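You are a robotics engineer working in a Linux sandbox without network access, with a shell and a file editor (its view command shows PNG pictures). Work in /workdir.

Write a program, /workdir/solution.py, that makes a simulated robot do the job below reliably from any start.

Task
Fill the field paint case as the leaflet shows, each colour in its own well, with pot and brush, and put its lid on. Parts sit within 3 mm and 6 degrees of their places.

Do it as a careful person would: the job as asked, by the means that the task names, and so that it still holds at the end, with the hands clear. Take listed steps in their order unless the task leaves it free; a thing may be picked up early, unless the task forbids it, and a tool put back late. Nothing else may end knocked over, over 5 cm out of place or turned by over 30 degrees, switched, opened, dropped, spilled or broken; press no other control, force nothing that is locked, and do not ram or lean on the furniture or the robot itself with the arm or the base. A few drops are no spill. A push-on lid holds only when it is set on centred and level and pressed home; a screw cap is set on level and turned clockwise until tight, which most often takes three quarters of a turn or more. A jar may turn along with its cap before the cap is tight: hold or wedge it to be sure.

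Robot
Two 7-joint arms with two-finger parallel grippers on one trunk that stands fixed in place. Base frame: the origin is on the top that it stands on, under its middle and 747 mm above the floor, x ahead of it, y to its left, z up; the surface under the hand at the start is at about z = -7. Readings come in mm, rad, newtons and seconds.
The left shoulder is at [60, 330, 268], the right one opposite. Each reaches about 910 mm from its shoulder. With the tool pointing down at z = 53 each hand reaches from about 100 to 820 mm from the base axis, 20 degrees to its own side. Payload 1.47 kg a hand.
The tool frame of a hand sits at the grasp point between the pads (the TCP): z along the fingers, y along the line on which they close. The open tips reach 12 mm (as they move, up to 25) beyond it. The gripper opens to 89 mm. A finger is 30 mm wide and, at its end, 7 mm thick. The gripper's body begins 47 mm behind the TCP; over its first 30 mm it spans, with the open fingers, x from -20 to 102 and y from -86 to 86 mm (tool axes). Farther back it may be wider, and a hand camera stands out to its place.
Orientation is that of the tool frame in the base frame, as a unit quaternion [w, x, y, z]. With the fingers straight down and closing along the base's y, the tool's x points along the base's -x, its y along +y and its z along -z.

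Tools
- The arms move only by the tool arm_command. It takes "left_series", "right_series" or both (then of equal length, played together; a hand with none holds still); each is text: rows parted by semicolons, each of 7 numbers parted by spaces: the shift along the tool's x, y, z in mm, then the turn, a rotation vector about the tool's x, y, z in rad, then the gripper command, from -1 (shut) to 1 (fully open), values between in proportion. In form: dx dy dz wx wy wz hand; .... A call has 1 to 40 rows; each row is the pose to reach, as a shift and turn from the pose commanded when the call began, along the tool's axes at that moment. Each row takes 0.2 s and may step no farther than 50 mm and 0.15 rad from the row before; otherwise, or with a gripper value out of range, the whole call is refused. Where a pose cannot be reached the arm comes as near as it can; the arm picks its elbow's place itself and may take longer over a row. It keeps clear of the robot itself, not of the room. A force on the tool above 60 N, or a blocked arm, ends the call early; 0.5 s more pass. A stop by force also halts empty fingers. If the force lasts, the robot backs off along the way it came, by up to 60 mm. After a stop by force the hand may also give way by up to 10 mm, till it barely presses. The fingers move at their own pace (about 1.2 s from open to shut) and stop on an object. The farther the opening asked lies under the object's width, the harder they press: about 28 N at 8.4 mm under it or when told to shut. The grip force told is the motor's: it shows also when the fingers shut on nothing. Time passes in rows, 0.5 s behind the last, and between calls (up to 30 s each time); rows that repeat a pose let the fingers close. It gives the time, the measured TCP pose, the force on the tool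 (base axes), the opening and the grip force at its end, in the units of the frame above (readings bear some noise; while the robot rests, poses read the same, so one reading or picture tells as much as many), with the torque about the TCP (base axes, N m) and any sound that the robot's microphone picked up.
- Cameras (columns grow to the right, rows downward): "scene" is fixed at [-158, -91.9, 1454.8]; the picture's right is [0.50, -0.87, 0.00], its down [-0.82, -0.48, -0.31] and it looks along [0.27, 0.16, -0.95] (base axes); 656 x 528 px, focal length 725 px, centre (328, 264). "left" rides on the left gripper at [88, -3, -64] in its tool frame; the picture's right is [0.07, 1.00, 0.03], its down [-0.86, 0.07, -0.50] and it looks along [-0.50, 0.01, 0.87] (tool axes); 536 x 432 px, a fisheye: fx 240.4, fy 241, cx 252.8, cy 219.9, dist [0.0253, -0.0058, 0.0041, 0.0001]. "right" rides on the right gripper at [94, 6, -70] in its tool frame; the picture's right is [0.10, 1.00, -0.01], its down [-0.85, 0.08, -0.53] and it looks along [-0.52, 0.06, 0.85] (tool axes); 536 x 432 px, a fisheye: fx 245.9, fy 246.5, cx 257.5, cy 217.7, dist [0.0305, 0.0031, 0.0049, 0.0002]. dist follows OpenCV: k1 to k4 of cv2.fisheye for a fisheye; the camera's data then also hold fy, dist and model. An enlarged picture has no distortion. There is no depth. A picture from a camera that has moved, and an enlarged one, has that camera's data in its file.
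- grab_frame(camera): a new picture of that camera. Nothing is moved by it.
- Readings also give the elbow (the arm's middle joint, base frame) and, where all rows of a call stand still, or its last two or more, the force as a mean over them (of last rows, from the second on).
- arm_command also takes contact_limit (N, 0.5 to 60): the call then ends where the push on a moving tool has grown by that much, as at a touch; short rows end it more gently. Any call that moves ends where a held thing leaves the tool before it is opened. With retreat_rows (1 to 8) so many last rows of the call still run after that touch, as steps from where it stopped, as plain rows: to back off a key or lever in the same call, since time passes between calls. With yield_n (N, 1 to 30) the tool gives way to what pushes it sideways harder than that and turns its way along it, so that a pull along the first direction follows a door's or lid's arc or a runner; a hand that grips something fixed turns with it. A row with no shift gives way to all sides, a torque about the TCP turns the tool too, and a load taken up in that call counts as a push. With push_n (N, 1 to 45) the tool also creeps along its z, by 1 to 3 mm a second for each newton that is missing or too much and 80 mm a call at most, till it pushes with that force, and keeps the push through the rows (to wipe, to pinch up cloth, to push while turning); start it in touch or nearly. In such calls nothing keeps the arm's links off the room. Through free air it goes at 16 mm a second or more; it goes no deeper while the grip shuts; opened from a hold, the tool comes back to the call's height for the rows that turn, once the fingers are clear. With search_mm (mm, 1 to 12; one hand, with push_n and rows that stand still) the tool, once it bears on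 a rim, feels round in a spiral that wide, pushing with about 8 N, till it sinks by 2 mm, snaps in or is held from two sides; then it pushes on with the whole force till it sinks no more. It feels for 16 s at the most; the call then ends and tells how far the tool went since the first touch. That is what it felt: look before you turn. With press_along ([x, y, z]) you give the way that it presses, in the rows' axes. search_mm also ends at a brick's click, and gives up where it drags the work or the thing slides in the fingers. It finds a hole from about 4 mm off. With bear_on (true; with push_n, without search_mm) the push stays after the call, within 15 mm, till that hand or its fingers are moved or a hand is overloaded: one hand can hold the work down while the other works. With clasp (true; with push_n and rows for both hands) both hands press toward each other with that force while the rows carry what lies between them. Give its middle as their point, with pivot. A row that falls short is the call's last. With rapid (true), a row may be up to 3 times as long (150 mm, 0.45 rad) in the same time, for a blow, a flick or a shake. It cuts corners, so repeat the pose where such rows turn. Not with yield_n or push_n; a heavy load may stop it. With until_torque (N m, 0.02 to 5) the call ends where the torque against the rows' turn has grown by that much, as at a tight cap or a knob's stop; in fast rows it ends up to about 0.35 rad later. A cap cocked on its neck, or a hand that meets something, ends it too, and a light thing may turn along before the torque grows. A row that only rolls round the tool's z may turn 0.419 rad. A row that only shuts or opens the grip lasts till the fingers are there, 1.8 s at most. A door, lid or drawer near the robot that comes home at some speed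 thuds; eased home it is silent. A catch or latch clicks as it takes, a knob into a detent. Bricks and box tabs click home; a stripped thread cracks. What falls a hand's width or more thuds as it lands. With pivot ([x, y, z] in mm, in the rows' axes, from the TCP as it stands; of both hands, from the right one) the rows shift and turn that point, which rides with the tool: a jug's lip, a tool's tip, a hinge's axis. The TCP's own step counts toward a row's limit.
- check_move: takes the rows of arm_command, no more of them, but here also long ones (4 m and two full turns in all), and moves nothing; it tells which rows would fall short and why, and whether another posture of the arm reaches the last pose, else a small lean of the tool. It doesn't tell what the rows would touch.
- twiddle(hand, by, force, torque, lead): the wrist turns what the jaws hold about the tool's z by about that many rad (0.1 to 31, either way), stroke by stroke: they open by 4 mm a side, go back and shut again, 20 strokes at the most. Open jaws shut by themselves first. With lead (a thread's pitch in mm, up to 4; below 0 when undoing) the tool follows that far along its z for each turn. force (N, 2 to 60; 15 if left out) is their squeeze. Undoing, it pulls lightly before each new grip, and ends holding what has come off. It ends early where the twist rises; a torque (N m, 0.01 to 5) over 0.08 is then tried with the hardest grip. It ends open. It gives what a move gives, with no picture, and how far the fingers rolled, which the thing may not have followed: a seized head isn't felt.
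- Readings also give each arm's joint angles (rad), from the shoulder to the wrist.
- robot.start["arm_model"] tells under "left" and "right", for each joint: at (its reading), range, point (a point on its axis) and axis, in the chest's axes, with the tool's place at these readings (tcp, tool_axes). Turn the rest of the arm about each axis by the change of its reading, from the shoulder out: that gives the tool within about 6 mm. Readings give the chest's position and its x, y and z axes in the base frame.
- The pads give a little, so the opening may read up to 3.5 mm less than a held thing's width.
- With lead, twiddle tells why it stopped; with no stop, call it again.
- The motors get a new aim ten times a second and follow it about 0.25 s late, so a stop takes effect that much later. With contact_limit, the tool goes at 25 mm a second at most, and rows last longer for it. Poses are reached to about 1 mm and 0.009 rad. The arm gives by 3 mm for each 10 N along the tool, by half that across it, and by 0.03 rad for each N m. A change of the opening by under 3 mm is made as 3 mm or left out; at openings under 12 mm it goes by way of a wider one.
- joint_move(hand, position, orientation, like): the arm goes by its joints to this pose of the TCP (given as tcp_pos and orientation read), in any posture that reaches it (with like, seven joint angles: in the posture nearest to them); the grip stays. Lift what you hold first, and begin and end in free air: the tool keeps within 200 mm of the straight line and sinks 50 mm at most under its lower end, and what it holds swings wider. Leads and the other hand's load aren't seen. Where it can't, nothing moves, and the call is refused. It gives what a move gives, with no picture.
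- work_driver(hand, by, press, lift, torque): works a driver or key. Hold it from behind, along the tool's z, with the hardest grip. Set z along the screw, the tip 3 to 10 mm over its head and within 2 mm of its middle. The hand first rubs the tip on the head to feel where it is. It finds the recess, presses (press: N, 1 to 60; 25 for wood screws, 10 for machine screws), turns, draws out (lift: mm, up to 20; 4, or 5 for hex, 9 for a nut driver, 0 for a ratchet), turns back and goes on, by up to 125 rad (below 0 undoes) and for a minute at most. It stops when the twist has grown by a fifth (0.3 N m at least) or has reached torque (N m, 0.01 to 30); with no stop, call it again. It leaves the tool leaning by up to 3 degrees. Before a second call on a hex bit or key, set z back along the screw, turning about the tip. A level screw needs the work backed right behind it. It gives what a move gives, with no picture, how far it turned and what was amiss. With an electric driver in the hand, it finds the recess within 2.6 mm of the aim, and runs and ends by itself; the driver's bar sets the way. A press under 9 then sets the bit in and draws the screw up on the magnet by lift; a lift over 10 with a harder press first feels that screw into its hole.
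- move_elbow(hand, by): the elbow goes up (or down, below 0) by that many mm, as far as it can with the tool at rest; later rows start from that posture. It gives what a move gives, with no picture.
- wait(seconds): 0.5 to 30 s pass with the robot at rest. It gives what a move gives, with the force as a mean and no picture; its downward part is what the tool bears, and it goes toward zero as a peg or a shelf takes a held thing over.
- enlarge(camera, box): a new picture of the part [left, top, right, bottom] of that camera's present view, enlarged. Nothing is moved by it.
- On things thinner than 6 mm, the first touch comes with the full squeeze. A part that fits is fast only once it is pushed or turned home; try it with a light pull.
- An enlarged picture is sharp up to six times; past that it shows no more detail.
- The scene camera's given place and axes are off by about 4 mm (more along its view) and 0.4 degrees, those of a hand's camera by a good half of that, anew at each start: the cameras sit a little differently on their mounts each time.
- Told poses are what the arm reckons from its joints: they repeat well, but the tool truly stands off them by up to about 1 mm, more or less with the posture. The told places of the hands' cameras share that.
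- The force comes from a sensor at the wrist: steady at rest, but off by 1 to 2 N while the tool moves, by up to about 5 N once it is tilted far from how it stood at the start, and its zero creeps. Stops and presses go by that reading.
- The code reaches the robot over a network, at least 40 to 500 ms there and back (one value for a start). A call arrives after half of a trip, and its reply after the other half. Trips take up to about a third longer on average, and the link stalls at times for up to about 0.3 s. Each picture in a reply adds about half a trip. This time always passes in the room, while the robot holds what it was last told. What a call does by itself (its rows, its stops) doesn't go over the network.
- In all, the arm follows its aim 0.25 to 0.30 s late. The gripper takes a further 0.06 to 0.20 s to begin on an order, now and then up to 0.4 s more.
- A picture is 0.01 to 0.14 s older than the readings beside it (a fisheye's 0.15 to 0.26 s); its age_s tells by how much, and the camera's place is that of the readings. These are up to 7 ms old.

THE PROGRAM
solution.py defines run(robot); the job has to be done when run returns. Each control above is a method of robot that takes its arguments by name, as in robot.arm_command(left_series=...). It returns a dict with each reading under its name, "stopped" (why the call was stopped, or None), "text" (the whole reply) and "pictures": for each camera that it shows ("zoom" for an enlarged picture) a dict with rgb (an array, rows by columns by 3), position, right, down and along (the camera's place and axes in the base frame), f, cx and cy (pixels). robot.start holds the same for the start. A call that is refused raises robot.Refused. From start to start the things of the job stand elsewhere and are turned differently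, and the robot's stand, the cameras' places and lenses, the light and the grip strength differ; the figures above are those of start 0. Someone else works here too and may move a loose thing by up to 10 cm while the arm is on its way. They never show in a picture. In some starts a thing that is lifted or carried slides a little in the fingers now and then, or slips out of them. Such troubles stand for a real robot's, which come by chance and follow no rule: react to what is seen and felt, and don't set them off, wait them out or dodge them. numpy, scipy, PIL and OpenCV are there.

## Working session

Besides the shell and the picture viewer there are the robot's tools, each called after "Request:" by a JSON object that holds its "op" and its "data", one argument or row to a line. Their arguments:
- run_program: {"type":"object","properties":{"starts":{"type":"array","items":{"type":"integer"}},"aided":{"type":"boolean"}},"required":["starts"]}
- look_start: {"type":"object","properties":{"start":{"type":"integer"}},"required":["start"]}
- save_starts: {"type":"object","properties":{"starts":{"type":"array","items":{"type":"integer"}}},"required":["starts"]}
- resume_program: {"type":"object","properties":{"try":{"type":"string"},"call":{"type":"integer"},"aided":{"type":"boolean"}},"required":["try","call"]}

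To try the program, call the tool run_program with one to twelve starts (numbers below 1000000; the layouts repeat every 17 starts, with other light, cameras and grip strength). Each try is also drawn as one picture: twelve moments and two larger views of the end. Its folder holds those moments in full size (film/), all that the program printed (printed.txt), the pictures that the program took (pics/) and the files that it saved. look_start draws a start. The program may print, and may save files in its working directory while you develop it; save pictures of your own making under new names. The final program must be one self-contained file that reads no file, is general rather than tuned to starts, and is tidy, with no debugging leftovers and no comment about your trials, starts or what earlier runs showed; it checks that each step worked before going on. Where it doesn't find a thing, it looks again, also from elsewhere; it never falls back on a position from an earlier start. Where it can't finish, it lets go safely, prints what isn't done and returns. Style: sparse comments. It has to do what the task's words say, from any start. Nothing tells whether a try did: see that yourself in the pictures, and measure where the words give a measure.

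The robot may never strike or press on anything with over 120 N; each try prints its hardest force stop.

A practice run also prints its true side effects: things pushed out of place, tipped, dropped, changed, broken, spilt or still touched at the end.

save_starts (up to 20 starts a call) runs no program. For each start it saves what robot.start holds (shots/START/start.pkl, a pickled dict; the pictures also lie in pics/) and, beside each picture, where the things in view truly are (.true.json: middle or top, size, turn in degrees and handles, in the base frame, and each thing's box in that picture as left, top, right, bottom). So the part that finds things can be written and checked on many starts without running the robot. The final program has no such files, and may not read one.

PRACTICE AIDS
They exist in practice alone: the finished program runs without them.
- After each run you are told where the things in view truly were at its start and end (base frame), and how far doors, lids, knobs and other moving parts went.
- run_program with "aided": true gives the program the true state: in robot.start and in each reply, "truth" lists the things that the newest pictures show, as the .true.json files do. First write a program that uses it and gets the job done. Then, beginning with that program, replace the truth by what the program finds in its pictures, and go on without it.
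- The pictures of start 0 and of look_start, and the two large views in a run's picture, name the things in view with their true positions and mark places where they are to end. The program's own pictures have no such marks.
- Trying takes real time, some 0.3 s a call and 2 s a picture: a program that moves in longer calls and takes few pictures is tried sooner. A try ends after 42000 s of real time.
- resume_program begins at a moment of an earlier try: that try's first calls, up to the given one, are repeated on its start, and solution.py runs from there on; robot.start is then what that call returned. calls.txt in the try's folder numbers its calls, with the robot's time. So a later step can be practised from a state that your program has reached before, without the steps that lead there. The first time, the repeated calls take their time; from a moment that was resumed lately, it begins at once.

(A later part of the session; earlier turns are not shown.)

```bash
cd /workdir && cat src/f_parts.py
```

```text
# ---------------------------------------------------------------- the parts

Sighting = namedtuple("Sighting", "pose quality view colour")
Grip = namedtuple("Grip", "cost tool width arm spread", defaults=(None, 0.0))
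NEARBY = (30, 30, 8, 30, 30, 40)


class Part:
    """A loose thing with its seat in the case's frame."""

    twins = [np.eye(3), about(Z, 180)]
    foot = 4.65
    pitches = range(-30, 61, 10)
    inset, engaged, rise, depth = 1.6, 2.0, 2.6, WELL_DEPTH
    likely, sure, margin = 0.38, 0.5, 12.0
    cell, finest, yaws, perches = 1.0, 0.4, [0], (0, 9, 18, 27)
    push, vantage, looks = 6.0, (0, 0, -35), 1

    def __init__(self, name, scale, outline, boxes, place):
        self.name, self.scale, self.outline = name, scale, outline
        self.boxes = np.array(boxes, float) * scale
        self.low, self.high = self.boxes[:, 0].min(0), self.boxes[:, 1].max(0)
        self.seat = Pose(np.multiply(place, scale))
        self.pose, self.lost = None, True
        self.felt_home = self.seated = False
        self.thickness = min(self.high - self.low)
        self.failed_grips, self.stopovers, self.cramps = [], Counter(), 0

    def surroundings(self, pose):
        return pose(corners(self.low - [self.margin, self.margin, 0], self.high + [self.margin, self.margin, 0]))

    def guesses(self, view, middle, radius):
        """Poses worth a fit, for a part that stands at the height of middle or is perched on something there."""
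        for perch in self.perches:
            yield from likely_places([view], self.outline, middle[2] + perch - self.low[2], middle - radius, middle + radius,
                                     self.cell, self.yaws, 1 if perch else 3)

    def fit(self, view, guess, give=NEARBY):
        finest = max(self.finest, 1.1 / view.density(guess.p))
        reaches = [reach for reach in (3 * self.cell, 1.5 * self.cell, 0.7) if reach > finest] + [finest]
        return Sighting(*self.outline.fit([view], guess, reaches, give), view, None)

    def fit_held(self, view, guess, pads):
        seen = self.fit(view, guess)
        if seen.quality > 0.55:
            return seen
        slips = [pads @ Pose([x, 0, z], about(Y, pitch)) @ pads.inv for x, z, pitch in grid((-5, 0, 5), (0, 4), (-15, 0, 15))]
        return best_of(self.fit(view, slip @ guess) for slip in slips)

    def squared(self, seen):
        """The sighting with the part lying flat on a face, if the picture allows that as well."""
        pose = seen.pose
        upward = max([*pose.R.T, *-pose.R.T], key=lambda axis: axis[2])
        R = turn(unit(np.cross(upward, Z)) * np.arccos(min(upward[2], 1.0)))
        top = pose.p + upward * (abs(upward @ pose.R) @ self.high)
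        flat = self.fit(seen.view, Pose(top + R @ (pose.p - top), R @ pose.R), LEVEL)
        return flat if flat.quality > seen.quality - 0.04 else seen

    def is_only_a_well(self, seen, case, expected):
        return False

    def crossed(self, sightings):
        return sightings[0]

    def like(self, pose, other):
        """The same placement, turned as nearly like the other as the part's symmetry allows."""
        return min((pose @ Pose(R=twin) for twin in self.twins), key=lambda twin: twin.apart(other)[1])

    def near_seat(self, case, mm, degrees):
        return self.like(self.pose, case @ self.seat).near(case @ self.seat, mm, degrees)

    def sits(self, case):
        return self.near_seat(case, 2.3, 4.0)

    def grips(self, pose, square):
        """Ways to take the part as it lies. Square ones leave its foot free for the seat."""
        if square:
            options = grid((0, 7, -7), (0, 2, -2, 5, -5), (0, 1, 2, 3))
        else:
            options = grid(self.pitches, range(-16, 17, 4), (0, 2.5, 5.5, 9))
        for cost, handle, half in self.handles(square):
            half = np.multiply(half, self.scale)
            face = grid(np.linspace(-0.9, 0.9, 7), [0], np.linspace(-0.95, 0.95, 20)) * half
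            tips = grid((-15, 15), (-half[1] - 9, half[1] + 9), [0])
            up = Z if square else (pose @ handle).R[2]
            for pitch, shift, back in options:
                pads = Pose(R=FINGERS_DOWN @ about(Y, pitch)) @ Pose(shift * X)
                lean = 180 - (pose @ handle @ pads).tilt
                if lean > 62:
                    continue
                room = (pads(tips) @ up).min() + abs(up) @ half - (self.foot if square else 2.5)
                pads = pads.backed(back - min(room / -(pads.R[:, 2] @ up), 6.0))
                local = pads.inv(face)
                share = np.mean((abs(local[:, 0]) < 14) & (local[:, 2] < 0))
                if share >= (0.25 if square else 0.18):
                    effort = cost + 30 * max(0.0, 0.6 - share) + 0.2 * abs(shift) + back + lean / 8 + square * abs(pitch)
                    yield Grip(effort, handle @ pads.backed(tip_reach(2 * half[1])), 2 * half[1])

    def corner(self, sides):
        return np.r_[sides * self.high[:2], self.low[2]]

    def way_in(self, sides):
        """Poses in the seat's frame: one corner dips in and finds the walls, then the rest follows."""
        corner, (length, width, _) = self.corner(sides), self.high - self.low
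        tilt = self.rise * np.array([-sides[1] / width, sides[0] / length, 0])
        low = self.depth - self.engaged
        for out, height, tilted in ((-self.inset, self.depth + 2.5, 1), (-self.inset, low, 1), (1.0, low, 1),
                                    (1.3, low, 0), (0, -0.5, 0)):
            R = turn(tilted * tilt)
            yield Pose(corner + np.r_[out * sides, height] - R @ corner, R)


class Pan(Part):
    pitches = range(-170, 181, 10)

    def __init__(self, number, scale, colour):
        half = np.array(PAN_SIZE) / 2
        super().__init__(f"pan {number + 1}", scale, pan_outline(scale), [(-half, half)],
                         [*WELLS[number], half[2] - WELL_DEPTH])
        self.colour, self.underside = colour, underside_outline(scale)

    def guesses(self, view, middle, radius):
        for quad in even_patches(view, middle[2] + PAN_SIZE[2] * self.scale):
            yield from pan_guesses(view, quad, middle[2], self.scale)
        for place in likely_places([view], self.underside, middle[2] + self.high[2], middle - radius, middle + radius,
                                   1.5, range(0, 180, 6), int(radius / 12)):
            yield place @ Pose(R=about(Y, 180))

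    def fit(self, view, guess, give=NEARBY):
        pose, quality, _, _ = super().fit(view, guess, give)
        if unit(pose.inv(view.camera.p))[2] < -0.3 and not self.shows_underside(view, pose):
            quality *= 0.5
        return Sighting(pose, quality, view, pan_colour(view, pose, self.scale))

    def shows_underside(self, view, pose):
        """The underside has no colour, and is as light as its border."""
        middle = view.colours(pose(grid((-6, 0, 6), (-10, 0, 10), [self.low[2]])))
        ring = [point - 0.5 * out + self.low * Z for point, out in rectangle(2 * self.high[:2])]
        border = view.colours(pose(ring))
        return len(middle) and len(border) and np.median(middle.min(1) - 0.65 * middle.max(1)) > 0 \
            and np.median(middle) > 0.75 * np.median(border)

    def is_only_a_well(self, seen, case, expected):
        """Among the wells, a toppled pan is believed only where it was seen before."""
        top = seen.pose(PAN_RIM * Z)
        ray = top - seen.view.camera.p
        if seen.pose.tilt > 50:
            return not self.like(seen.pose, expected).near(expected, norm(ray) / 15, 25)
        spot = case.inv(top + ray * (case.p[2] - 1.5 - top[2]) / ray[2])
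        lengthwise = abs(seen.pose.R[:, 1] @ case.R[:, 0]) < 0.12
        return seen.quality < 0.62 and lengthwise and norm(np.multiply(WELLS, self.scale) - spot[:2]).min() < 3.5

    def handles(self, square):
        """Places for the pads: the cost, a frame whose y is the closing line, and half the size there."""
        width, length, height = np.array(PAN_SIZE) / 2
        for spin in (0, 180):
            yield 0, Pose().spun(spin), (width, length, height)
            yield 8, Pose().spun(spin + 90), (length, width, height)
            for side in () if square else (-1, 1):
                yield 25, Pose().spun(spin + side * bearing((length, width))), (4, np.hypot(width, length), height)
            if not square:
                yield 30, Pose(R=about(X, spin - 90)), (width, height, length)


class Pot(Part):
    twins = [about(Z, spin) for spin in range(0, 360, 30)]
    foot, likely, sure = 6.5, 0.55, 0.58

    def __init__(self, scale):
        super().__init__("pot", scale, pot_outline(scale), round_boxes(POT_RADIUS, -POT_HEIGHT / 2, POT_HEIGHT / 2),
                         [*POT_WELL, POT_HEIGHT / 2 - WELL_DEPTH])

    def fit(self, view, guess, give=NEARBY):
        """The rim's two edges are easily taken for each other, so a middling fit is shaken."""
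        seen = super().fit(view, guess, give)
        for _ in range(2):
            if 0.35 < seen.quality < 0.7 and give == NEARBY:
                ray = seen.pose(self.high * Z) - view.camera.p
                shifts = [shift + farther * ray for shift, _ in circle(1.5, count=6) for farther in (-0.08, 0.08)]
                seen = best_of([seen] + [Part.fit(self, view, seen.pose + shift) for shift in shifts])
        return seen

    def is_only_a_well(self, seen, case, expected):
        """The empty well is blue inside."""
        rings = seen.pose([[point + self.high * Z for point, _ in circle(radius)] for radius in (10, 25)])
        inside, outside = np.median(sample(seen.view.warm, seen.view.project(rings)), 1)
        return inside < min(outside, 15) - 22

    def like(self, pose, other):
        return pose.spun((pose.inv @ other).yaw)

    def corner(self, sides):
        return super().corner(unit(sides))

    def handles(self, square):
        for twin in self.twins:
            yield 0, Pose(R=twin), (8, POT_RADIUS, POT_HEIGHT / 2)


class Brush(Part):
    twins = [about(X, roll) for roll in (0, 8, -8, 14, -14)]
    foot, pitches = 1.4, (0, 15, -15, 30)
    cell, finest, yaws, perches = 2.0, 2.2, range(0, 180, 6), [0]
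    push, looks = 0.0, 3

    def __init__(self, scale, tip_to_pot):
        half = np.array(BRUSH_SIZE) / 2
        super().__init__("brush", scale, brush_outline(scale), [(-half, half)], [*SLOT, half[2] - WELL_DEPTH])
        self.seat = self.seat.spun(0 if tip_to_pot else 180)
        self.ferrule = ferrule_outline(scale)

    def likeness(self, view, pose):
        """How well the colours along the axis agree: a red handle, gold before it and no red behind it."""
        xs = np.arange(-BRUSH_SIZE[0] / 2 - 11, FERRULE + 16, 2.0)
        pixels = view.project(pose(grid(xs, (-3, 0, 3), [0]) * self.scale)).reshape(-1, 3, 2)
        _, green, blue = sample(view.rgb, pixels).mean(1).T
        red = sample(view.red, pixels).max(1) > 35
        agrees = np.where(xs > FERRULE, ~red & (green > 1.35 * blue), red == (xs > -BRUSH_SIZE[0] / 2))
        return np.where(view.shows(pixels[:, 1]), agrees, 0.6).mean()

    def fit(self, view, guess, give=NEARBY):
        """One picture tells neither the height nor the tilt of so thin a thing."""
        pose = super().fit(view, guess, RESTING).pose
        slid = [pose @ Pose(x * X, about(Z, spin)) for x in sorted(range(-60, 61, 4), key=abs) for spin in (0, 180)]
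        seen = super().fit(view, max(slid, key=lambda pose: self.likeness(view, pose)), RESTING)
        return seen._replace(quality=seen.quality * min(1.0, self.likeness(view, seen.pose) / 0.8) ** 3)

    def fit_held(self, view, guess, pads):
        """The jaws shade the handle and keep it straight, but it may slide along itself."""
        slid = (self.ferrule.fit([view], guess @ Pose(x * X), (5, 2.5, 1.2), SLIDING) for x in range(-16, 17, 8))
        return Sighting(*best_of(slid), view, None)

    def squared(self, seen):
        return seen

    def crossed(self, sightings):
        """One sighting out of several from different sides, which fix height and tilt."""
        best = max(sightings, key=lambda seen: seen.quality)
        rays = [unit(seen.pose.p - seen.view.camera.p) for seen in sightings]
        if np.ptp([bearing((ray @ best.pose.R)[:0:-1] * -1) for ray in rays]) < 15:
            return best
        across = [1.01 * np.eye(3) - np.outer(ray, ray) for ray in rays]
        middle = np.linalg.solve(sum(across), sum(weight @ seen.pose.p for weight, seen in zip(across, sightings)))
        pose, quality = self.outline.fit([seen.view for seen in sightings], Pose(middle, best.pose.R), (8, 4, self.finest))
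        note("crossed", len(sightings), pose.p, quality, rel(best.pose, self.like(pose, best.pose)), [round(bearing((ray @ best.pose.R)[:0:-1] * -1)) for ray in rays])
        return best._replace(pose=pose, quality=quality) if quality > self.sure else best

    def like(self, pose, other):
        _, y, z = pose.R.T @ other.R[:, 2]
        return pose @ Pose(R=turn(np.arctan2(-y, z) * X))

    def handles(self, square):
        """The hand's camera tells the brush's place best from the side of its tip."""
        half = 12, BRUSH_SIZE[1] / 2, BRUSH_SIZE[2] / 2
        for x, (spin, cost) in itertools.product(range(-44, 5, 6), ((180, 0), (0, 20))):
            yield cost + abs(x + 8) / 3, Pose(x * self.scale * X).spun(spin), half

    def way_in(self, sides):
        return [Pose(6 * Z), Pose(-0.7 * Z)]


class Lid(Part):
    foot, pitches = 4.0, (0, 15, -15, 30)
    inset, engaged, rise, depth = 2.0, 3.0, 4.5, LID_FOOT - LID_THICK
    cell, yaws = 2.5, range(0, 180, 4)
    push, vantage = 44.0, (-40, 0, -60)

    def __init__(self, scale):
        (x, y), (window_x, window_y) = np.array(CASE_OUTER) / 2, np.array(WINDOW_SIZE) / 2
        knob = np.array(KNOB_SIZE) / 2
        bars = [(-x, -y, x, -window_y), (-x, window_y, x, y), (-x, -y, -WINDOW_X - window_x, y),
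                (WINDOW_X + window_x, -y, x, y), (window_x - WINDOW_X, -y, WINDOW_X - window_x, y)]
        boxes = [([*bar[:2], -LID_FOOT], [*bar[2:], 0]) for bar in bars]
        boxes += [([-x, -y, -LID_FOOT], [x, y, -LID_THICK]), (knob * [-1, -1, 0], knob * [1, 1, 2])]
        super().__init__("lid", scale, lid_outline(scale), boxes, [0, 0, CASE_TOP + LID_THICK])
        self.thickness = KNOB_SIZE[0] * scale

    def sits(self, case):
        """The lid hides the case, but only lies this low with its foot inside the walls."""
        seat, rim = case @ self.seat, corners(self.low, self.high)
        offsets = self.like(self.pose, seat)(rim) - seat(rim)
        return norm(offsets).max() < 8 and abs(offsets[:, 2]).max() < 2.5

    def handles(self, square):
        width, length, height = np.array(KNOB_SIZE) / 2
        for spin in (0, 180):
            yield 0, Pose(height * self.scale * Z).spun(spin + 90), (length, width, height)
            yield 25, Pose(height * self.scale * Z).spun(spin), (width, length, height)
```

```bash
cd /workdir && cat src/g_room.py
```

```text
# ---------------------------------------------------------------- the room and the ways through it

MAST_BOXES = round_boxes(52, -20, 115) + [([-300, -45, 0], [10, 45, 600])]
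BASE_BOXES = round_boxes(42, -20, 330)
BASE_BERTH = round_boxes(62, -20, 170) + round_boxes(78, 170, 330)
SIDE_REACH, TALLEST_PART, PILE_HEIGHT = 730.0, 30.0, 90.0
HOVER, SWING_SAG, WIDE_BERTH = 35.0, 50.0, 35.0


class Room:
    """What stands about, as far as it has been seen."""

    def __init__(self, arms):
        self.arms, self.scale = arms, 1.0
        self.case = self.board = self.leaflet = None
        self.parts, self.clutter = [], []
        self.case_in_doubt = True
        self.board_top = self.table_top = 0.0

    def on_board(self, points, margin=0.0):
        return (abs(self.board.inv(points)[..., :2]) < np.multiply(BOARD_SIZE, self.scale) / 2 - margin).all(-1)

    def in_case(self, points):
        return (abs(self.case.inv(points)[..., :2]) < np.multiply(CASE_INNER, self.scale) / 2).all(-1)

    def floor(self, points, margin=0.0):
        outside = np.where(self.on_board(points, margin), self.board_top, self.table_top)
        return np.where(self.in_case(points), self.case.p[2], outside)

    def settled(self, part, seen):
        """The seen pose, rid of such an error in distance as a picture leaves."""
        pose, ray = seen.pose, seen.pose.p - seen.view.camera.p
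        points = pose(grid(*np.linspace(part.low, part.high, 9).T))
        gap, doubt = (points[:, 2] - self.floor(points, 4.0)).min(), (norm(ray) - 170) / 25
        return pose + -gap * ray / ray[2] if -max(doubt, 0.0) < gap < max(doubt, 2.5) else pose

    def tall_things(self, base=BASE_BERTH):
        things = [blocks(MAST_BOXES)] + [blocks(base, Pose(arm.shoulder * [1, 1, 0])) for arm in self.arms]
        return things + ([blocks([SHEET_BOX], self.leaflet)] if self.leaflet else [])

    @property
    def carrier(self):
        return next((arm for arm in self.arms if arm.part), None)

    def other(self, arm):
        return self.arms[arm is self.arms[0]]

    def keep_out(self, arm, headroom=0.0, berth=0.0):
        """What a travelling hand stays out of: the other arm, and all that could lie on the table."""
        top = self.board_top + TALLEST_PART + headroom
        other_arm = round_boxes(62 + berth, -290, -100) + round_boxes(96 + berth, -100, 100)
        things = self.tall_things() + [blocks([([-2e3, -2e3, -99], [2e3, 2e3, top])]),
                                       blocks(other_arm, Pose(self.other(arm).shoulder))]
        if self.board:
            side = BOARD_SIZE[0] * self.scale / 2 + 50
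            things.append(blocks([([side, -900, 0], [2e3, 900, PILE_HEIGHT]),
                                  ([-2e3, -900, 0], [-side, 900, PILE_HEIGHT])], self.board.at_height(self.table_top)))
        return np.concatenate(things + self.part_blocks())

    def place(self, part):
        return self.case @ part.seat if part.seated else part.pose

    def part_blocks(self, without=None):
        left_out = [without] + [arm.part for arm in self.arms]
        return [blocks(part.boxes, self.place(part)) for part in self.parts if not part.lost and part not in left_out]

    def case_walls(self):
        (x, y), (inner_x, inner_y) = np.array(CASE_OUTER) / 2, np.array(CASE_INNER) / 2
        walls = [(-x, -y, x, -inner_y), (-x, inner_y, x, y), (-x, -y, -inner_x, y), (inner_x, -y, x, y)]
        return blocks(self.scale * np.array([([*w[:2], -CASE_FOOT], [*w[2:], CASE_TOP]) for w in walls]), self.case)

    def has_room(self, part, pose):
        """Whether the part could lie there, allowing for the errors of sight."""
        points = pose(corners(part.low, part.high))
        things = np.concatenate(self.part_blocks(part) + [self.case_walls()])
        return (points[:, 2] - self.floor(points, 4.0)).min() > -6 and clearance(blocks(part.boxes, pose), things) > -3

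    def standing_things(self, without, base=BASE_BERTH):
        return np.concatenate(self.tall_things(base) + self.clutter + self.part_blocks(without) + [self.case_walls()])

    def obstacles(self, without, base=BASE_BOXES):
        floors = [blocks([([-2e3, -2e3, -99], [2e3, 2e3, self.table_top])])]
        for size, pose in ((BOARD_SIZE, self.board), (CASE_INNER, self.case)):
            x, y = np.multiply(size, self.scale) / 2
            floors.append(blocks([([-x, -y, -30], [x, y, 0])], pose))
        return np.concatenate(floors + [self.standing_things(without, base)])

    def sideways(self, points):
        return abs((self.case or Pose().spun(-90)).inv(points)[..., 0])

    def suits(self, arm, joints):
        """The arm stays over the work area, where there is no wall, and its wrist well above it."""
        pivots, now = arm.forward(joints)[1], arm.forward(arm.joints)[1]
        limit = max(SIDE_REACH if self.case else 0, self.sideways(arm.shoulder) + 45, self.sideways(now).max() + 5)
        return self.sideways(pivots).max() < limit and joints[1] > min(-1.15, arm.joints[1] - 0.02) and pivots[5, 2] > 130

    def reaches(self, arm, *poses):
        return all(joints is not None and self.suits(arm, joints) for joints in map(arm.solve, poses))

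    def route(self, arm, goal, by_joints=False):
        """Stops (pose, joint angles) in free air, from above the hand to above the goal; or None."""
        keep_out = self.keep_out(arm, SWING_SAG if by_joints else 0.0, WIDE_BERTH)

        def above(pose):
            inward = unit((arm.station(arm.front_heading(pose), 400, 0).p - pose.p) * [1, 1, 0])
            for rise, shift in sorted(grid(range(0, 200, 10), (0, 25, 50, 80, 120, 160, 210)), key=sum):
                stop = pose + rise * Z + shift * inward
                if clearance(arm.body(stop), keep_out) >= 6 and (rise + shift == 0 or self.reaches(arm, stop)):
                    return stop
            return None

        def in_front(pose):
            R = about(Z, arm.sense * arm.front_heading(pose) - bearing(pose.p - arm.shoulder))
            return Pose(arm.shoulder - R @ arm.shoulder, R) @ pose

        def along(postures, step):
            for start, end in zip(postures, postures[1:]):
                count = int((abs(end - start) * [1, 1, 1, 0.7, 0.5, 0.5, 0.3]).max() / step) + 1
                yield from ((arm.forward(joints)[0], joints) for joints in np.linspace(start, end, count + 1)[1:])

        first, last = above(arm.aim) or arm.aim.at_height(max(arm.aim.p[2], self.board_top + 130)), above(goal)
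        if last is None or not self.reaches(arm, last, goal):
            return None
        start = arm.joints if first.near(arm.aim, 1, 1) or arm.solve(first) is None else arm.solve(first)
        least = min(3.0, clearance(arm.body(first), keep_out) - 1)
        detours = ([end + 50 * Z for end in (first, last)], [in_front(end) for end in (first, last)],
                   [arm.station(arm.front_heading(end), 400, 220) for end in (first, last)])
        longest = [detours[1][0], *detours[2], detours[1][1]]
        for between in [[]] + [some for both in detours for some in (both[1:], both[:1], both)] + [longest]:
            postures = [start] + [arm.solve(stop) for stop in (*between, last)]
            if all(joints is not None for joints in postures) and all(
                    self.suits(arm, joints) and clearance(arm.body(pose), keep_out) >= least
                    for pose, joints in along(postures, 0.05)):
                stops = list(along(postures, 1.2 if by_joints else 0.1))
                return [(first, start), *stops[:-1], (last, postures[-1])]
        return None


def strain(arm, pose):
    """A cost for turning the wrist far from mid-range."""
    return (wrap(pose.yaw - arm.outward(pose.p)) / 55) ** 2


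class Planner:
    """Chooses grips, and the poses in which held parts are let go."""

    def __init__(self, room):
        self.room = room

    def fits(self, obstacles, tool, grip, margin, least):
        fingers = np.array(finger_boxes(grip.width, grip.spread)) + margin * np.array([-X - Y, X + Y])
        return clearance(blocks([*fingers, *HAND_BOXES], tool), obstacles, 2.0) >= least

    def corrected(self, part, grip, planned):
        """The tool pose for the part as last seen, yielding toward the planned one where room is short; or None."""
        wanted = part.pose @ grip.tool + isinstance(part, Pan) * grip.arm.overreach * Z
        obstacles = self.room.obstacles(part)
        for tool in [wanted] + steps(wanted, [planned @ grip.tool], 0.5, 1.0):
            if tool.near(wanted, 3.5, 6) and self.fits(obstacles, tool, grip, 0.0, -0.5):
                return tool
        return None

    def open_grips(self, part, pose, square):
        """The grips that a hand can take, cheapest first."""
        room, options = self.room, []
        obstacles = room.obstacles(part, BASE_BERTH if square else BASE_BOXES)
        for grip, arm in itertools.product(part.grips(pose, square), room.arms):
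            tool = pose @ grip.tool
            outside = abs(room.board.inv(tool([110, 0, -70]))[0]) - BOARD_SIZE[0] * room.scale / 2
            failures = sum(arm is other and tool.near(failed, 12, 15) for other, failed in part.failed_grips)
            cost = strain(arm, tool) + max(0.0, outside - 50) / 10 + norm(tool.p - arm.shoulder) / 100
            cost += 20 * failures + 10 * max(0, part.stopovers[arm] - 2)
            for spread, risk in ((8.0, 0), (5.0, 3), (3.0, 12), (2.0, 25)) if failures < 2 else ():
                options.append(grip._replace(cost=grip.cost + cost + risk, arm=arm, spread=spread))
        out_of_reach, given = Counter(), set()
        for grip in sorted(options, key=lambda grip: grip.cost):
            tool = pose @ grip.tool
            kind = grip.arm, tool.R.round(2).tobytes()
            if out_of_reach[kind] < 5 and (grip.arm, grip.tool) not in given \
                    and self.fits(obstacles, tool, grip, 0.7 * (grip.spread - 3), 0.8):
                given.add((grip.arm, grip.tool))
                if room.reaches(grip.arm, tool, tool.backed(HOVER)):
                    yield grip
                else:
                    out_of_reach[kind] += 1

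    def seating(self, arm, part, held, width):
        """The cost of putting the part in when it is held so, and its pose in the case; or None."""
        room, options = self.room, []
        things = room.standing_things(part)
        hand = finger_boxes(width - 6, 4.0) + HAND_BOXES
        for twin in part.twins:
            place = part.seat @ Pose(R=twin)
            tool = room.case @ place @ held.inv
            tips = tool(grid((-15, 15), (-width / 2 - 9, width / 2 + 9), [tip_reach(width)]))
            short = room.case.p[2] + 0.7 - tips[:, 2].min()
            if short > (5.5 if isinstance(part, Brush) else 1.3):
                continue
            place, tool = place + max(short, 0) * Z, tool + max(short, 0) * Z
            spare = clearance(blocks(hand, tool), things, 3.0)
            if spare > -0.5 and room.reaches(arm, tool, tool + HOVER * Z):
                cramp = max(0.0, abs(norm((tool.p - arm.shoulder)[:2]) - 455) - 205) / 5
                at_hand = arm.part is part and arm.aim.near(tool, 90, 20)
                options.append((strain(arm, tool) + cramp + 2 * (3 - spare) + (180 - tool.tilt) - 5 * at_hand, place))
        return min(options, key=lambda option: option[0], default=None)

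    def direct_grips(self, part, pose):
        """The grips with which the part can go straight to its seat, best first."""
        waiting = []
        for grip in self.open_grips(part, pose, True):
            while waiting and waiting[0].cost <= grip.cost:
                yield waiting.pop(0)
            seating = self.seating(grip.arm, part, part.like(grip.tool.inv, Pose(R=FINGERS_DOWN)), grip.width)
            if seating:
                waiting = sorted(waiting + [grip._replace(cost=grip.cost + seating[0])], key=lambda grip: grip.cost)
        yield from waiting

    def grips_for(self, part):
        """Grips that serve for the seat, then those that help to right the part, then any that frees it."""
        yield from self.direct_grips(part, part.pose)
        helpful, others = {}, []
        for grip in self.open_grips(part, part.pose, False):
            kind = grip.arm, grip.tool.R.round(2).tobytes()
            if kind not in helpful:
                helpful[kind] = any(self.stopovers(grip.arm, part, grip.tool.inv, grip.width, anyhow=False))
            if helpful[kind]:
                yield grip
            else:
                others.append(grip)
        yield from others

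    def free_spots(self, part):
        room = self.room
        radius = norm(part.high[:2])
        spots = room.board(grid(np.arange(-350, 351, 25), np.arange(-125, 126, 25), [0]))
        spots = spots[room.on_board(spots, min(radius + 15, 60)) & ~room.in_case(spots)]
        things, taken = room.standing_things(part), []
        for spot in sorted(spots, key=lambda spot: norm(spot - part.pose.p)):
            if all(norm(spot - other) > 45 for other in taken) and \
                    clearance(blocks(round_boxes(max(radius, 45), 0, 40), Pose(spot)), things) > 0:
                taken.append(spot)
                yield spot

    def stopovers(self, arm, part, held, width, anyhow=True):
        """Tool poses that set the part on the board: upright, or nearer to that, or else anyhow."""
        def turned(pitch):
            return Pose(R=FINGERS_DOWN @ about(Y, pitch) @ held.R)

        pitch = min(range(-20, 51, 2), key=lambda pitch: turned(pitch).tilt)
        upright = turned(pitch).tilt < 32
        if not upright:
            pitch = min(range(-20, 61, 2), key=lambda pitch: abs(turned(pitch).tilt - 90))
            if part.pose.tilt < 120 or abs(turned(pitch).tilt - 90) > 12:
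                if not anyhow:
                    return
                pitch = max(range(-20, 61, 2), key=lambda pitch: abs(turned(pitch).R[2]).max())
        room, hand = self.room, finger_boxes(width, 6.0) + HAND_BOXES
        things = room.standing_things(part)
        second_best = []
        for spot, yaw in itertools.product(self.free_spots(part), (0, 45, -45, 90, -90, 135, -135)):
            lying = Pose(spot, about(Z, arm.outward(spot) + yaw)) @ turned(pitch)
            lying += (spot[2] - lying(corners(part.low, part.high))[:, 2].min()) * Z
            tool = lying @ held.inv
            if norm((spot - arm.shoulder)[:2]) > 250 and clearance(blocks(hand, tool), things) > 6 \
                    and room.reaches(arm, tool, tool + 45 * Z, tool.backed(HOVER)):
                if not upright or any(self.direct_grips(part, lying.levelled().at_height(spot[2] - part.low[2]))):
                    yield tool
                elif len(second_best) < 12:
                    second_best.append(tool)
                else:
                    break
        yield from reversed(second_best)
```

```bash
cd /workdir && cat src/h_scout.py
```

```text
# ---------------------------------------------------------------- moving about and looking

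LOOKS = (350, (0, 45, -45, 90, -90, 135, -135)), (300, (70, -70, 115, -115, 20, -20))


class Scout:
    """Takes the hands about the room and keeps its picture up to date."""

    def __init__(self, room):
        self.room = room
        self.sides = itertools.cycle((0, 90, -90))

    def park(self, arm):
        room = self.room
        outward = np.clip(560 - room.sideways(arm.shoulder), -20, 300) if room.case else 0
        if not arm.parked:
            goal = arm.station(-np.degrees(np.arcsin(outward / 330)), 330, 240)
            if not self.go(arm, goal):
                raise Trouble(f"the {arm.name} arm cannot make room")
            arm.parked = True

    def follow(self, arm, goal, by_joints):
        route = self.room.route(arm, goal, by_joints)
        if route is None:
            return False
        arm.parked = False
        if by_joints:
            risen = arm.aim.near(route[0][0], 1, 1) or arm.glide([route[0][0]])
            arrived = risen and all(arm.swing(*stop) for stop in route[1:])
        else:
            arrived = arm.glide([pose for pose, _ in route], goal)
        if arrived and not arm.aim.near(goal, 1, 1):
            arrived = arm.can_follow([goal])
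            if arrived:
                arm.way_back = [goal, arm.aim] if norm((goal.p - arm.aim.p)[:2]) > 60 else []
                arm.approach(goal)
        return arrived

    def go(self, arm, goal):
        """By preference a load goes low and by rows, an empty hand high and by the joints."""
        arm.back_out()
        return any(self.follow(arm, goal, by_joints) for by_joints in (not arm.part, bool(arm.part)))

    def travel(self, arm, goal):
        """Go there with the other arm out of the way; tells whether there was a way."""
        if not self.room.reaches(arm, goal):
            return False
        self.park(self.room.other(arm))
        return arm.may_stand(goal) and self.go(arm, goal)

    def face(self, target, distance, yaws=LOOKS[0][1], pitches=(10, 0, 20, -10, 30, -20, -30), arms=None):
        """Bring a hand's camera before the target, by the earliest choices that work; gives that arm, or None."""
        arms = sorted(arms or self.room.arms, key=lambda arm: norm(arm.shoulder - target))
        ranks = itertools.product(range(len(arms)), range(len(yaws)), range(len(pitches)))
        for rank in sorted(ranks, key=lambda rank: np.dot(rank, (6, 0.5, 1))):
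            arm, yaw, pitch = arms[rank[0]], yaws[rank[1]], pitches[rank[2]]
            goal = arm.viewpoint(target, distance, arm.outward(target) + yaw, pitch)
            if clearance(arm.body(goal), self.room.keep_out(arm, berth=WIDE_BERTH)) > 0 and self.travel(arm, goal):
                arm.grip(arm.opening if arm.part else FULL_GAP)
                return arm
        return None

    def aslant(self, part, target):
        """Gives the arm each time that its camera looks at the part from another side."""
        for side in itertools.islice(self.sides, 3):
            yaws = side + np.array([0, 25, -25, 50, -50])
            yield from filter(None, [self.face(target, 170 + norm(part.high), yaws, (-15, -5, 5, 15, 30, -25))])

    def case_edges(self):
        room = self.room
        return case_outline(room.scale, [part.seat.p[:2] / room.scale for part in room.parts if part.seated])

    def fit_case(self, views, middle, radius, yaws, give):
        outline = self.case_edges()
        places = likely_places(views, outline, middle[2], middle - radius, middle + radius, 2.5, yaws)
        return best_of(outline.fit(views, place, (12, 6, 3, 1.5, 1), give) for place in places)

    def overviews(self):
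        """Wide pictures: about the case's last place, then of the whole table."""
        room = self.room
        arms = [room.carrier] if room.carrier else room.arms
        near = (self.face(room.case.p, *look, arms=arms) for look in (LOOKS if room.case else ()))
        far = (self.travel(arm, arm.station(heading, 470, 340)) and arm for heading in (40, 0) for arm in arms)
        for arm in filter(None, itertools.chain(near, far)):
            yield [arm.picture((left, -1.1), (left + 1.45, 0.35)) for left in (-1.3, -0.15)]

    def find_case(self):
        room = self.room
        middle = np.array([350, 0, room.case.p[2] if room.case else BOARD_THICK + CASE_FOOT])
        yaws = room.case.yaw + np.arange(-80, 81, 4) if room.case else range(0, 360, 4)
        for views in self.overviews():
            case, quality = self.fit_case(views, middle, np.array([280, 600, 0]), yaws, RESTING if room.board else LEVEL)
            note("find case", quality, case.p, case.yaw)
            if quality > 0.5:
                room.case, room.case_in_doubt = case, False
                return
        raise Trouble("the case is not to be seen")

    def case_view(self, arm, margin=10.0):
        x, y = np.multiply(CASE_OUTER, self.room.scale) / 2 + margin
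        return arm.look(self.room.case(corners([-x, -y, 0], [x, y, CASE_TOP])))

    def calibrate(self, arm, scale=None):
        """Measure the camera's mount on the empty case, by sight and then by touch."""
        room, views, poses = self.room, [], []
        for distance, yaws, pitches in ((330, (0, -30, 30, -70), (0, 10, -10, 20, -20, 30)),
                                        (190, (-75, -50), (0, -15, 15, -30)), (190, (0, -20), (-28, -15, 35)),
                                        (150, (0, 20), (0, 8, -8, 16, -16)), (190, (75, 50), (0, -15, 15, -30))):
            if self.face(room.case.p, distance, yaws, pitches, [arm]):
                view = self.case_view(arm)
                pose, quality = self.fit_case([view], room.case.p, 40, room.case.yaw + np.arange(-4, 5, 2), FREE)
                if quality > 0.6:
                    views.append(view)
                    poses.append(pose)
                    room.case = pose.levelled()
        if len(views) < 3:
            raise Trouble(f"the {arm.name} camera does not make out the case")
        *result, miss = calibrate(views, poses, arm.mount, room.scale, scale)
        note("calib", arm.name, len(views), miss, result[2] * 246)
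        if miss > 1.5:
            raise Trouble(f"the {arm.name} camera's views of the case disagree")
        arm.mount, room.case, room.scale = result
        arm.mount += self.height_error(arm) * Z

    def height_error(self, arm):
        """By how much the camera sees the case too high, as the finger tips feel it."""
        room = self.room
        arm.grip(14)
        pokes = [room.case @ Pose([x, y, tip_reach(arm.gap)], about(Z, spin) @ FINGERS_DOWN)
                 for x, y in ((75, -35), (84, 44)) for spin in (0, 180)]
        for poke in sorted(pokes, key=lambda poke: round(strain(arm, poke) / 3)):
            if room.reaches(arm, poke) and self.travel(arm, poke + HOVER * Z):
                poke = room.case.inv @ poke
                arm.pause()
                self.see_case(arm)
                poke = room.case @ poke
                arm.approach(poke + 8 * Z)
                touched = arm.move(poke + -5 * Z, mm=1.5, contact_limit=3)
                error = poke.p[2] - arm.pose.p[2]
                arm.move(poke + HOVER * Z)
                if touched:
                    note("touch", error)
                    room.case += -error * Z
                    return error
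        return 0.0

    def see_case(self, arm):
        room, view = self.room, self.case_view(arm)
        for part in room.parts:
            if not part.lost and part is not arm.part:
                view.hide_boxes(part.boxes, room.place(part))
        guess = room.case
        for least in (0.6, 0.45):
            case, quality = self.case_edges().fit([view], guess, (4, 2, 1, 0.6), LEVEL)
            note("case", quality, rel(room.case, case))
            if quality > least and abs(case.p[2] - room.case.p[2]) < 4:
                room.case = case
                return
            guess = self.fit_case([view], room.case.p, 25, room.case.yaw + np.arange(-8, 9, 2), RESTING)[0]
        room.case_in_doubt = True
        raise Trouble("the case is not where it was")

    def examine(self, arm, part, place, give=NEARBY):
        """The sightings of such a part in a close picture of that place, best first."""
        view = arm.look(part.surroundings(place))
        for other in self.room.parts:
            if other.seated and other is not part and type(other) is type(part):
                view.hide(self.room.place(other)(corners(other.high * [-1, -1, 1], other.high)), 1.0)
        foot = place.at_height(place(corners(part.low, part.high))[:, 2].min()).p
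        guesses = [place, *part.guesses(view, foot, part.margin)]
        sightings = sorted((part.fit(view, guess, give) for guess in guesses), key=lambda seen: -seen.quality)
        note("exam", part.name, place.p, sightings[0].quality, sightings[0].pose.tilt, rel(place, sightings[0].pose))
        return [seen for seen in sightings if seen.quality > part.sure and not self.is_mirage(part, seen, place)]

    def is_mirage(self, part, seen, expected):
        """Print on the leaflet and the wells of the case can look like parts."""
        room = self.room
        if room.in_case(seen.pose.p):
            return part.is_only_a_well(seen, room.case, expected)
        return room.leaflet.inv(seen.pose.p)[2] < 0

    def cross_check(self, pan, seen):
        """The sighting as a look from another side bears it out, or None."""
        ray = unit(seen.pose.p - seen.view.camera.p)
        for arm in self.aslant(pan, seen.pose.p):
            view = arm.look(pan.surroundings(seen.pose))
            if unit(seen.pose.p - view.camera.p) @ ray < 0.94:
                guesses = [seen.pose + depth * ray for depth in range(-20, 21, 5)]
                pose, quality = best_of(pan.outline.fit([seen.view, view], guess, (3, 1.5, 0.6)) for guess in guesses)
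                note("cross", pan.name, seen.quality, quality, pose.p, pose.tilt, self.room.has_room(pan, pose))
                real = quality > pan.sure and self.room.has_room(pan, pose)
                return Sighting(pose, quality, view, pan_colour(view, pose, pan.scale)) if real else None
        return None

    def scan(self, target, kinds, distance, yaws):
        """Look the table over around the target. Gives the picture, and what it shows that was not known."""
        arm = self.face(target, distance, yaws)
        if arm is None:
            return None, []
        view = arm.look(np.array([target + point for point, _ in circle(0.48 * distance)]))
        found = []
        for kind in kinds:
            known = [self.room.place(part).p for part in self.room.parts if type(part) is type(kind) and not part.lost]
            rough = [kind.fit(view, guess) for guess in kind.guesses(view, target, 0.5 * distance)]
            for seen in sorted(rough, key=lambda seen: -seen.quality):
                apart = [norm(view.project(place) - view.project(seen.pose.p)) / view.density(place) for place in known]
                if seen.quality > kind.likely and min(apart, default=99) > 8 and not self.is_mirage(kind, seen, seen.pose):
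                    known.append(seen.pose.p)
                    close = [new for new in self.examine(arm, kind, seen.pose) if norm(new.pose.p - seen.pose.p) < 20]
                    found += [(kind, new) for new in close[:1]]
        return view, found

    def table_places(self, second_look):
        columns, rows = ((-450, -225, 0, 225, 450), (-220, -10, 170)) if second_look else ((-340, -110, 120, 350), (-140, 105))
        places = [self.room.case([x, y, -CASE_FOOT]) for k, x in enumerate(columns) for y in rows[::(-1) ** k]]
        return [np.maximum(place, [100, -2e3, -2e3]) for place in places]

    def survey(self):
        """Find the board and every part; gives the sightings of the pans."""
        room, views, pans, others = self.room, [], [], {}
        pan, *singles = room.parts[len(WELLS) - 1:]
        for second_look in (False, True):
            for target in self.table_places(second_look):
                wanted = [part for part in singles if part not in others or others[part].quality < 0.7]
                if second_look and len(pans) >= len(WELLS) and len(others) == len(singles):
                    break
                view, found = self.scan(target, [pan] + wanted, *LOOKS[second_look])
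                views += [view] if view else []
                for kind, seen in found:
                    if kind is not pan:
                        others[kind] = max(seen, others.get(kind, seen), key=lambda seen: seen.quality)
                    elif not room.in_case(seen.pose.p):
                        same = [old for old in pans if norm((old.pose.p - seen.pose.p)[:2]) < 11]
                        pans = [old for old in pans if all(old is not twin for twin in same)]
                        pans.append(max(same + [seen], key=lambda seen: seen.quality))
        self.find_board(views)
        for part, seen in others.items():
            self.record(part, seen)
        self.find_clutter(views, [(pan, seen.pose) for seen in pans] + [(part, part.pose) for part in others])
        return pans

    def record(self, part, seen):
        inside = self.room.in_case(seen.pose.p)
        if part.felt_home or not inside:
            seen = part.squared(seen)
        seen = seen._replace(pose=part.like(seen.pose, (part.pose or seen.pose).levelled()))
        part.pose, part.lost = seen.pose if part.felt_home and inside else self.room.settled(part, seen), False

    def find_board(self, views):
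        room = self.room
        room.board_top = room.case.p[2] - CASE_FOOT * room.scale
        room.table_top = room.board_top - BOARD_THICK * room.scale
        outline = board_outline(room.scale)
        places = likely_places(views, outline, room.board_top, room.case.p - 120, room.case.p + 120, 4.0,
                               room.case.yaw + np.arange(-15, 16, 1.0))
        room.board, quality = best_of(outline.fit(views, place, (10, 5, 2.5), RESTING) for place in places)
        note("board", quality, rel(room.case, room.board))
        if quality < 0.3:
            raise Trouble("the board under the case is not to be made out")

    def find_clutter(self, views, known):
        """Note the wooden bits on the board, such as the brush's rests, as obstacles."""
        room, cell, height = self.room, 2.0, 10.0
        xs, ys = (np.arange(12 - half, half - 12, cell) for half in np.multiply(BOARD_SIZE, room.scale) / 2)
        places = room.board(grid(xs, ys, [height - 2])).reshape(len(xs), len(ys), 3)
        votes = np.zeros(places.shape[:2])
        for view in views:
            view.hide(room.case(corners([-125, -80, -CASE_FOOT], [125, 80, CASE_TOP]) * room.scale))
            for part, pose in known:
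                view.hide(pose(corners(part.low, part.high)), 1.0)
            pixels = view.project(places)
            shown, warmth = view.shows(pixels), sample(view.warm, pixels)
            if shown.any():
                votes += shown * np.sign(warmth - np.median(warmth[shown]) - 22)
        _, _, patches, _ = cv2.connectedComponentsWithStats(np.uint8(votes > 0))
        for y, x, length, width, area in patches[1:]:
            if 3 <= area < 150:
                low = np.array([xs[x] - cell / 2, ys[y] - cell / 2, 0])
                room.clutter.append(blocks([(low, low + [width * cell, length * cell, height])], room.board))
        note("clutter", [c[0, :2, :2].ravel().round() for c in room.clutter])

    def read_leaflet(self):
        """Gives the wells' colours, and whether the brush's tip points to the pot."""
        room = self.room
        for x, distance in ((165, 260), (165, 340), (30, 320), (-110, 320), (300, 320), (-250, 320)):
            target = room.case([x, 265, 30])
            for arm in sorted(room.arms, key=lambda arm: norm(arm.shoulder - target)):
                yaw = wrap(room.case.yaw + 90 - arm.outward(target))
                if self.face(target, distance, yaw + np.array([0, 25, -25, 50, -50]), (-24, -14, -4), [arm]):
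                    plan = read_plan(arm.picture((-0.5, -0.6), (0.5, 0.3)))
                    if plan:
                        colours, tip_to_pot, room.leaflet = plan
                        note("leaflet", tip_to_pot, rel(room.case, room.leaflet))
                        return colours, tip_to_pot
        raise Trouble("the leaflet's picture from above is not to be seen")
```

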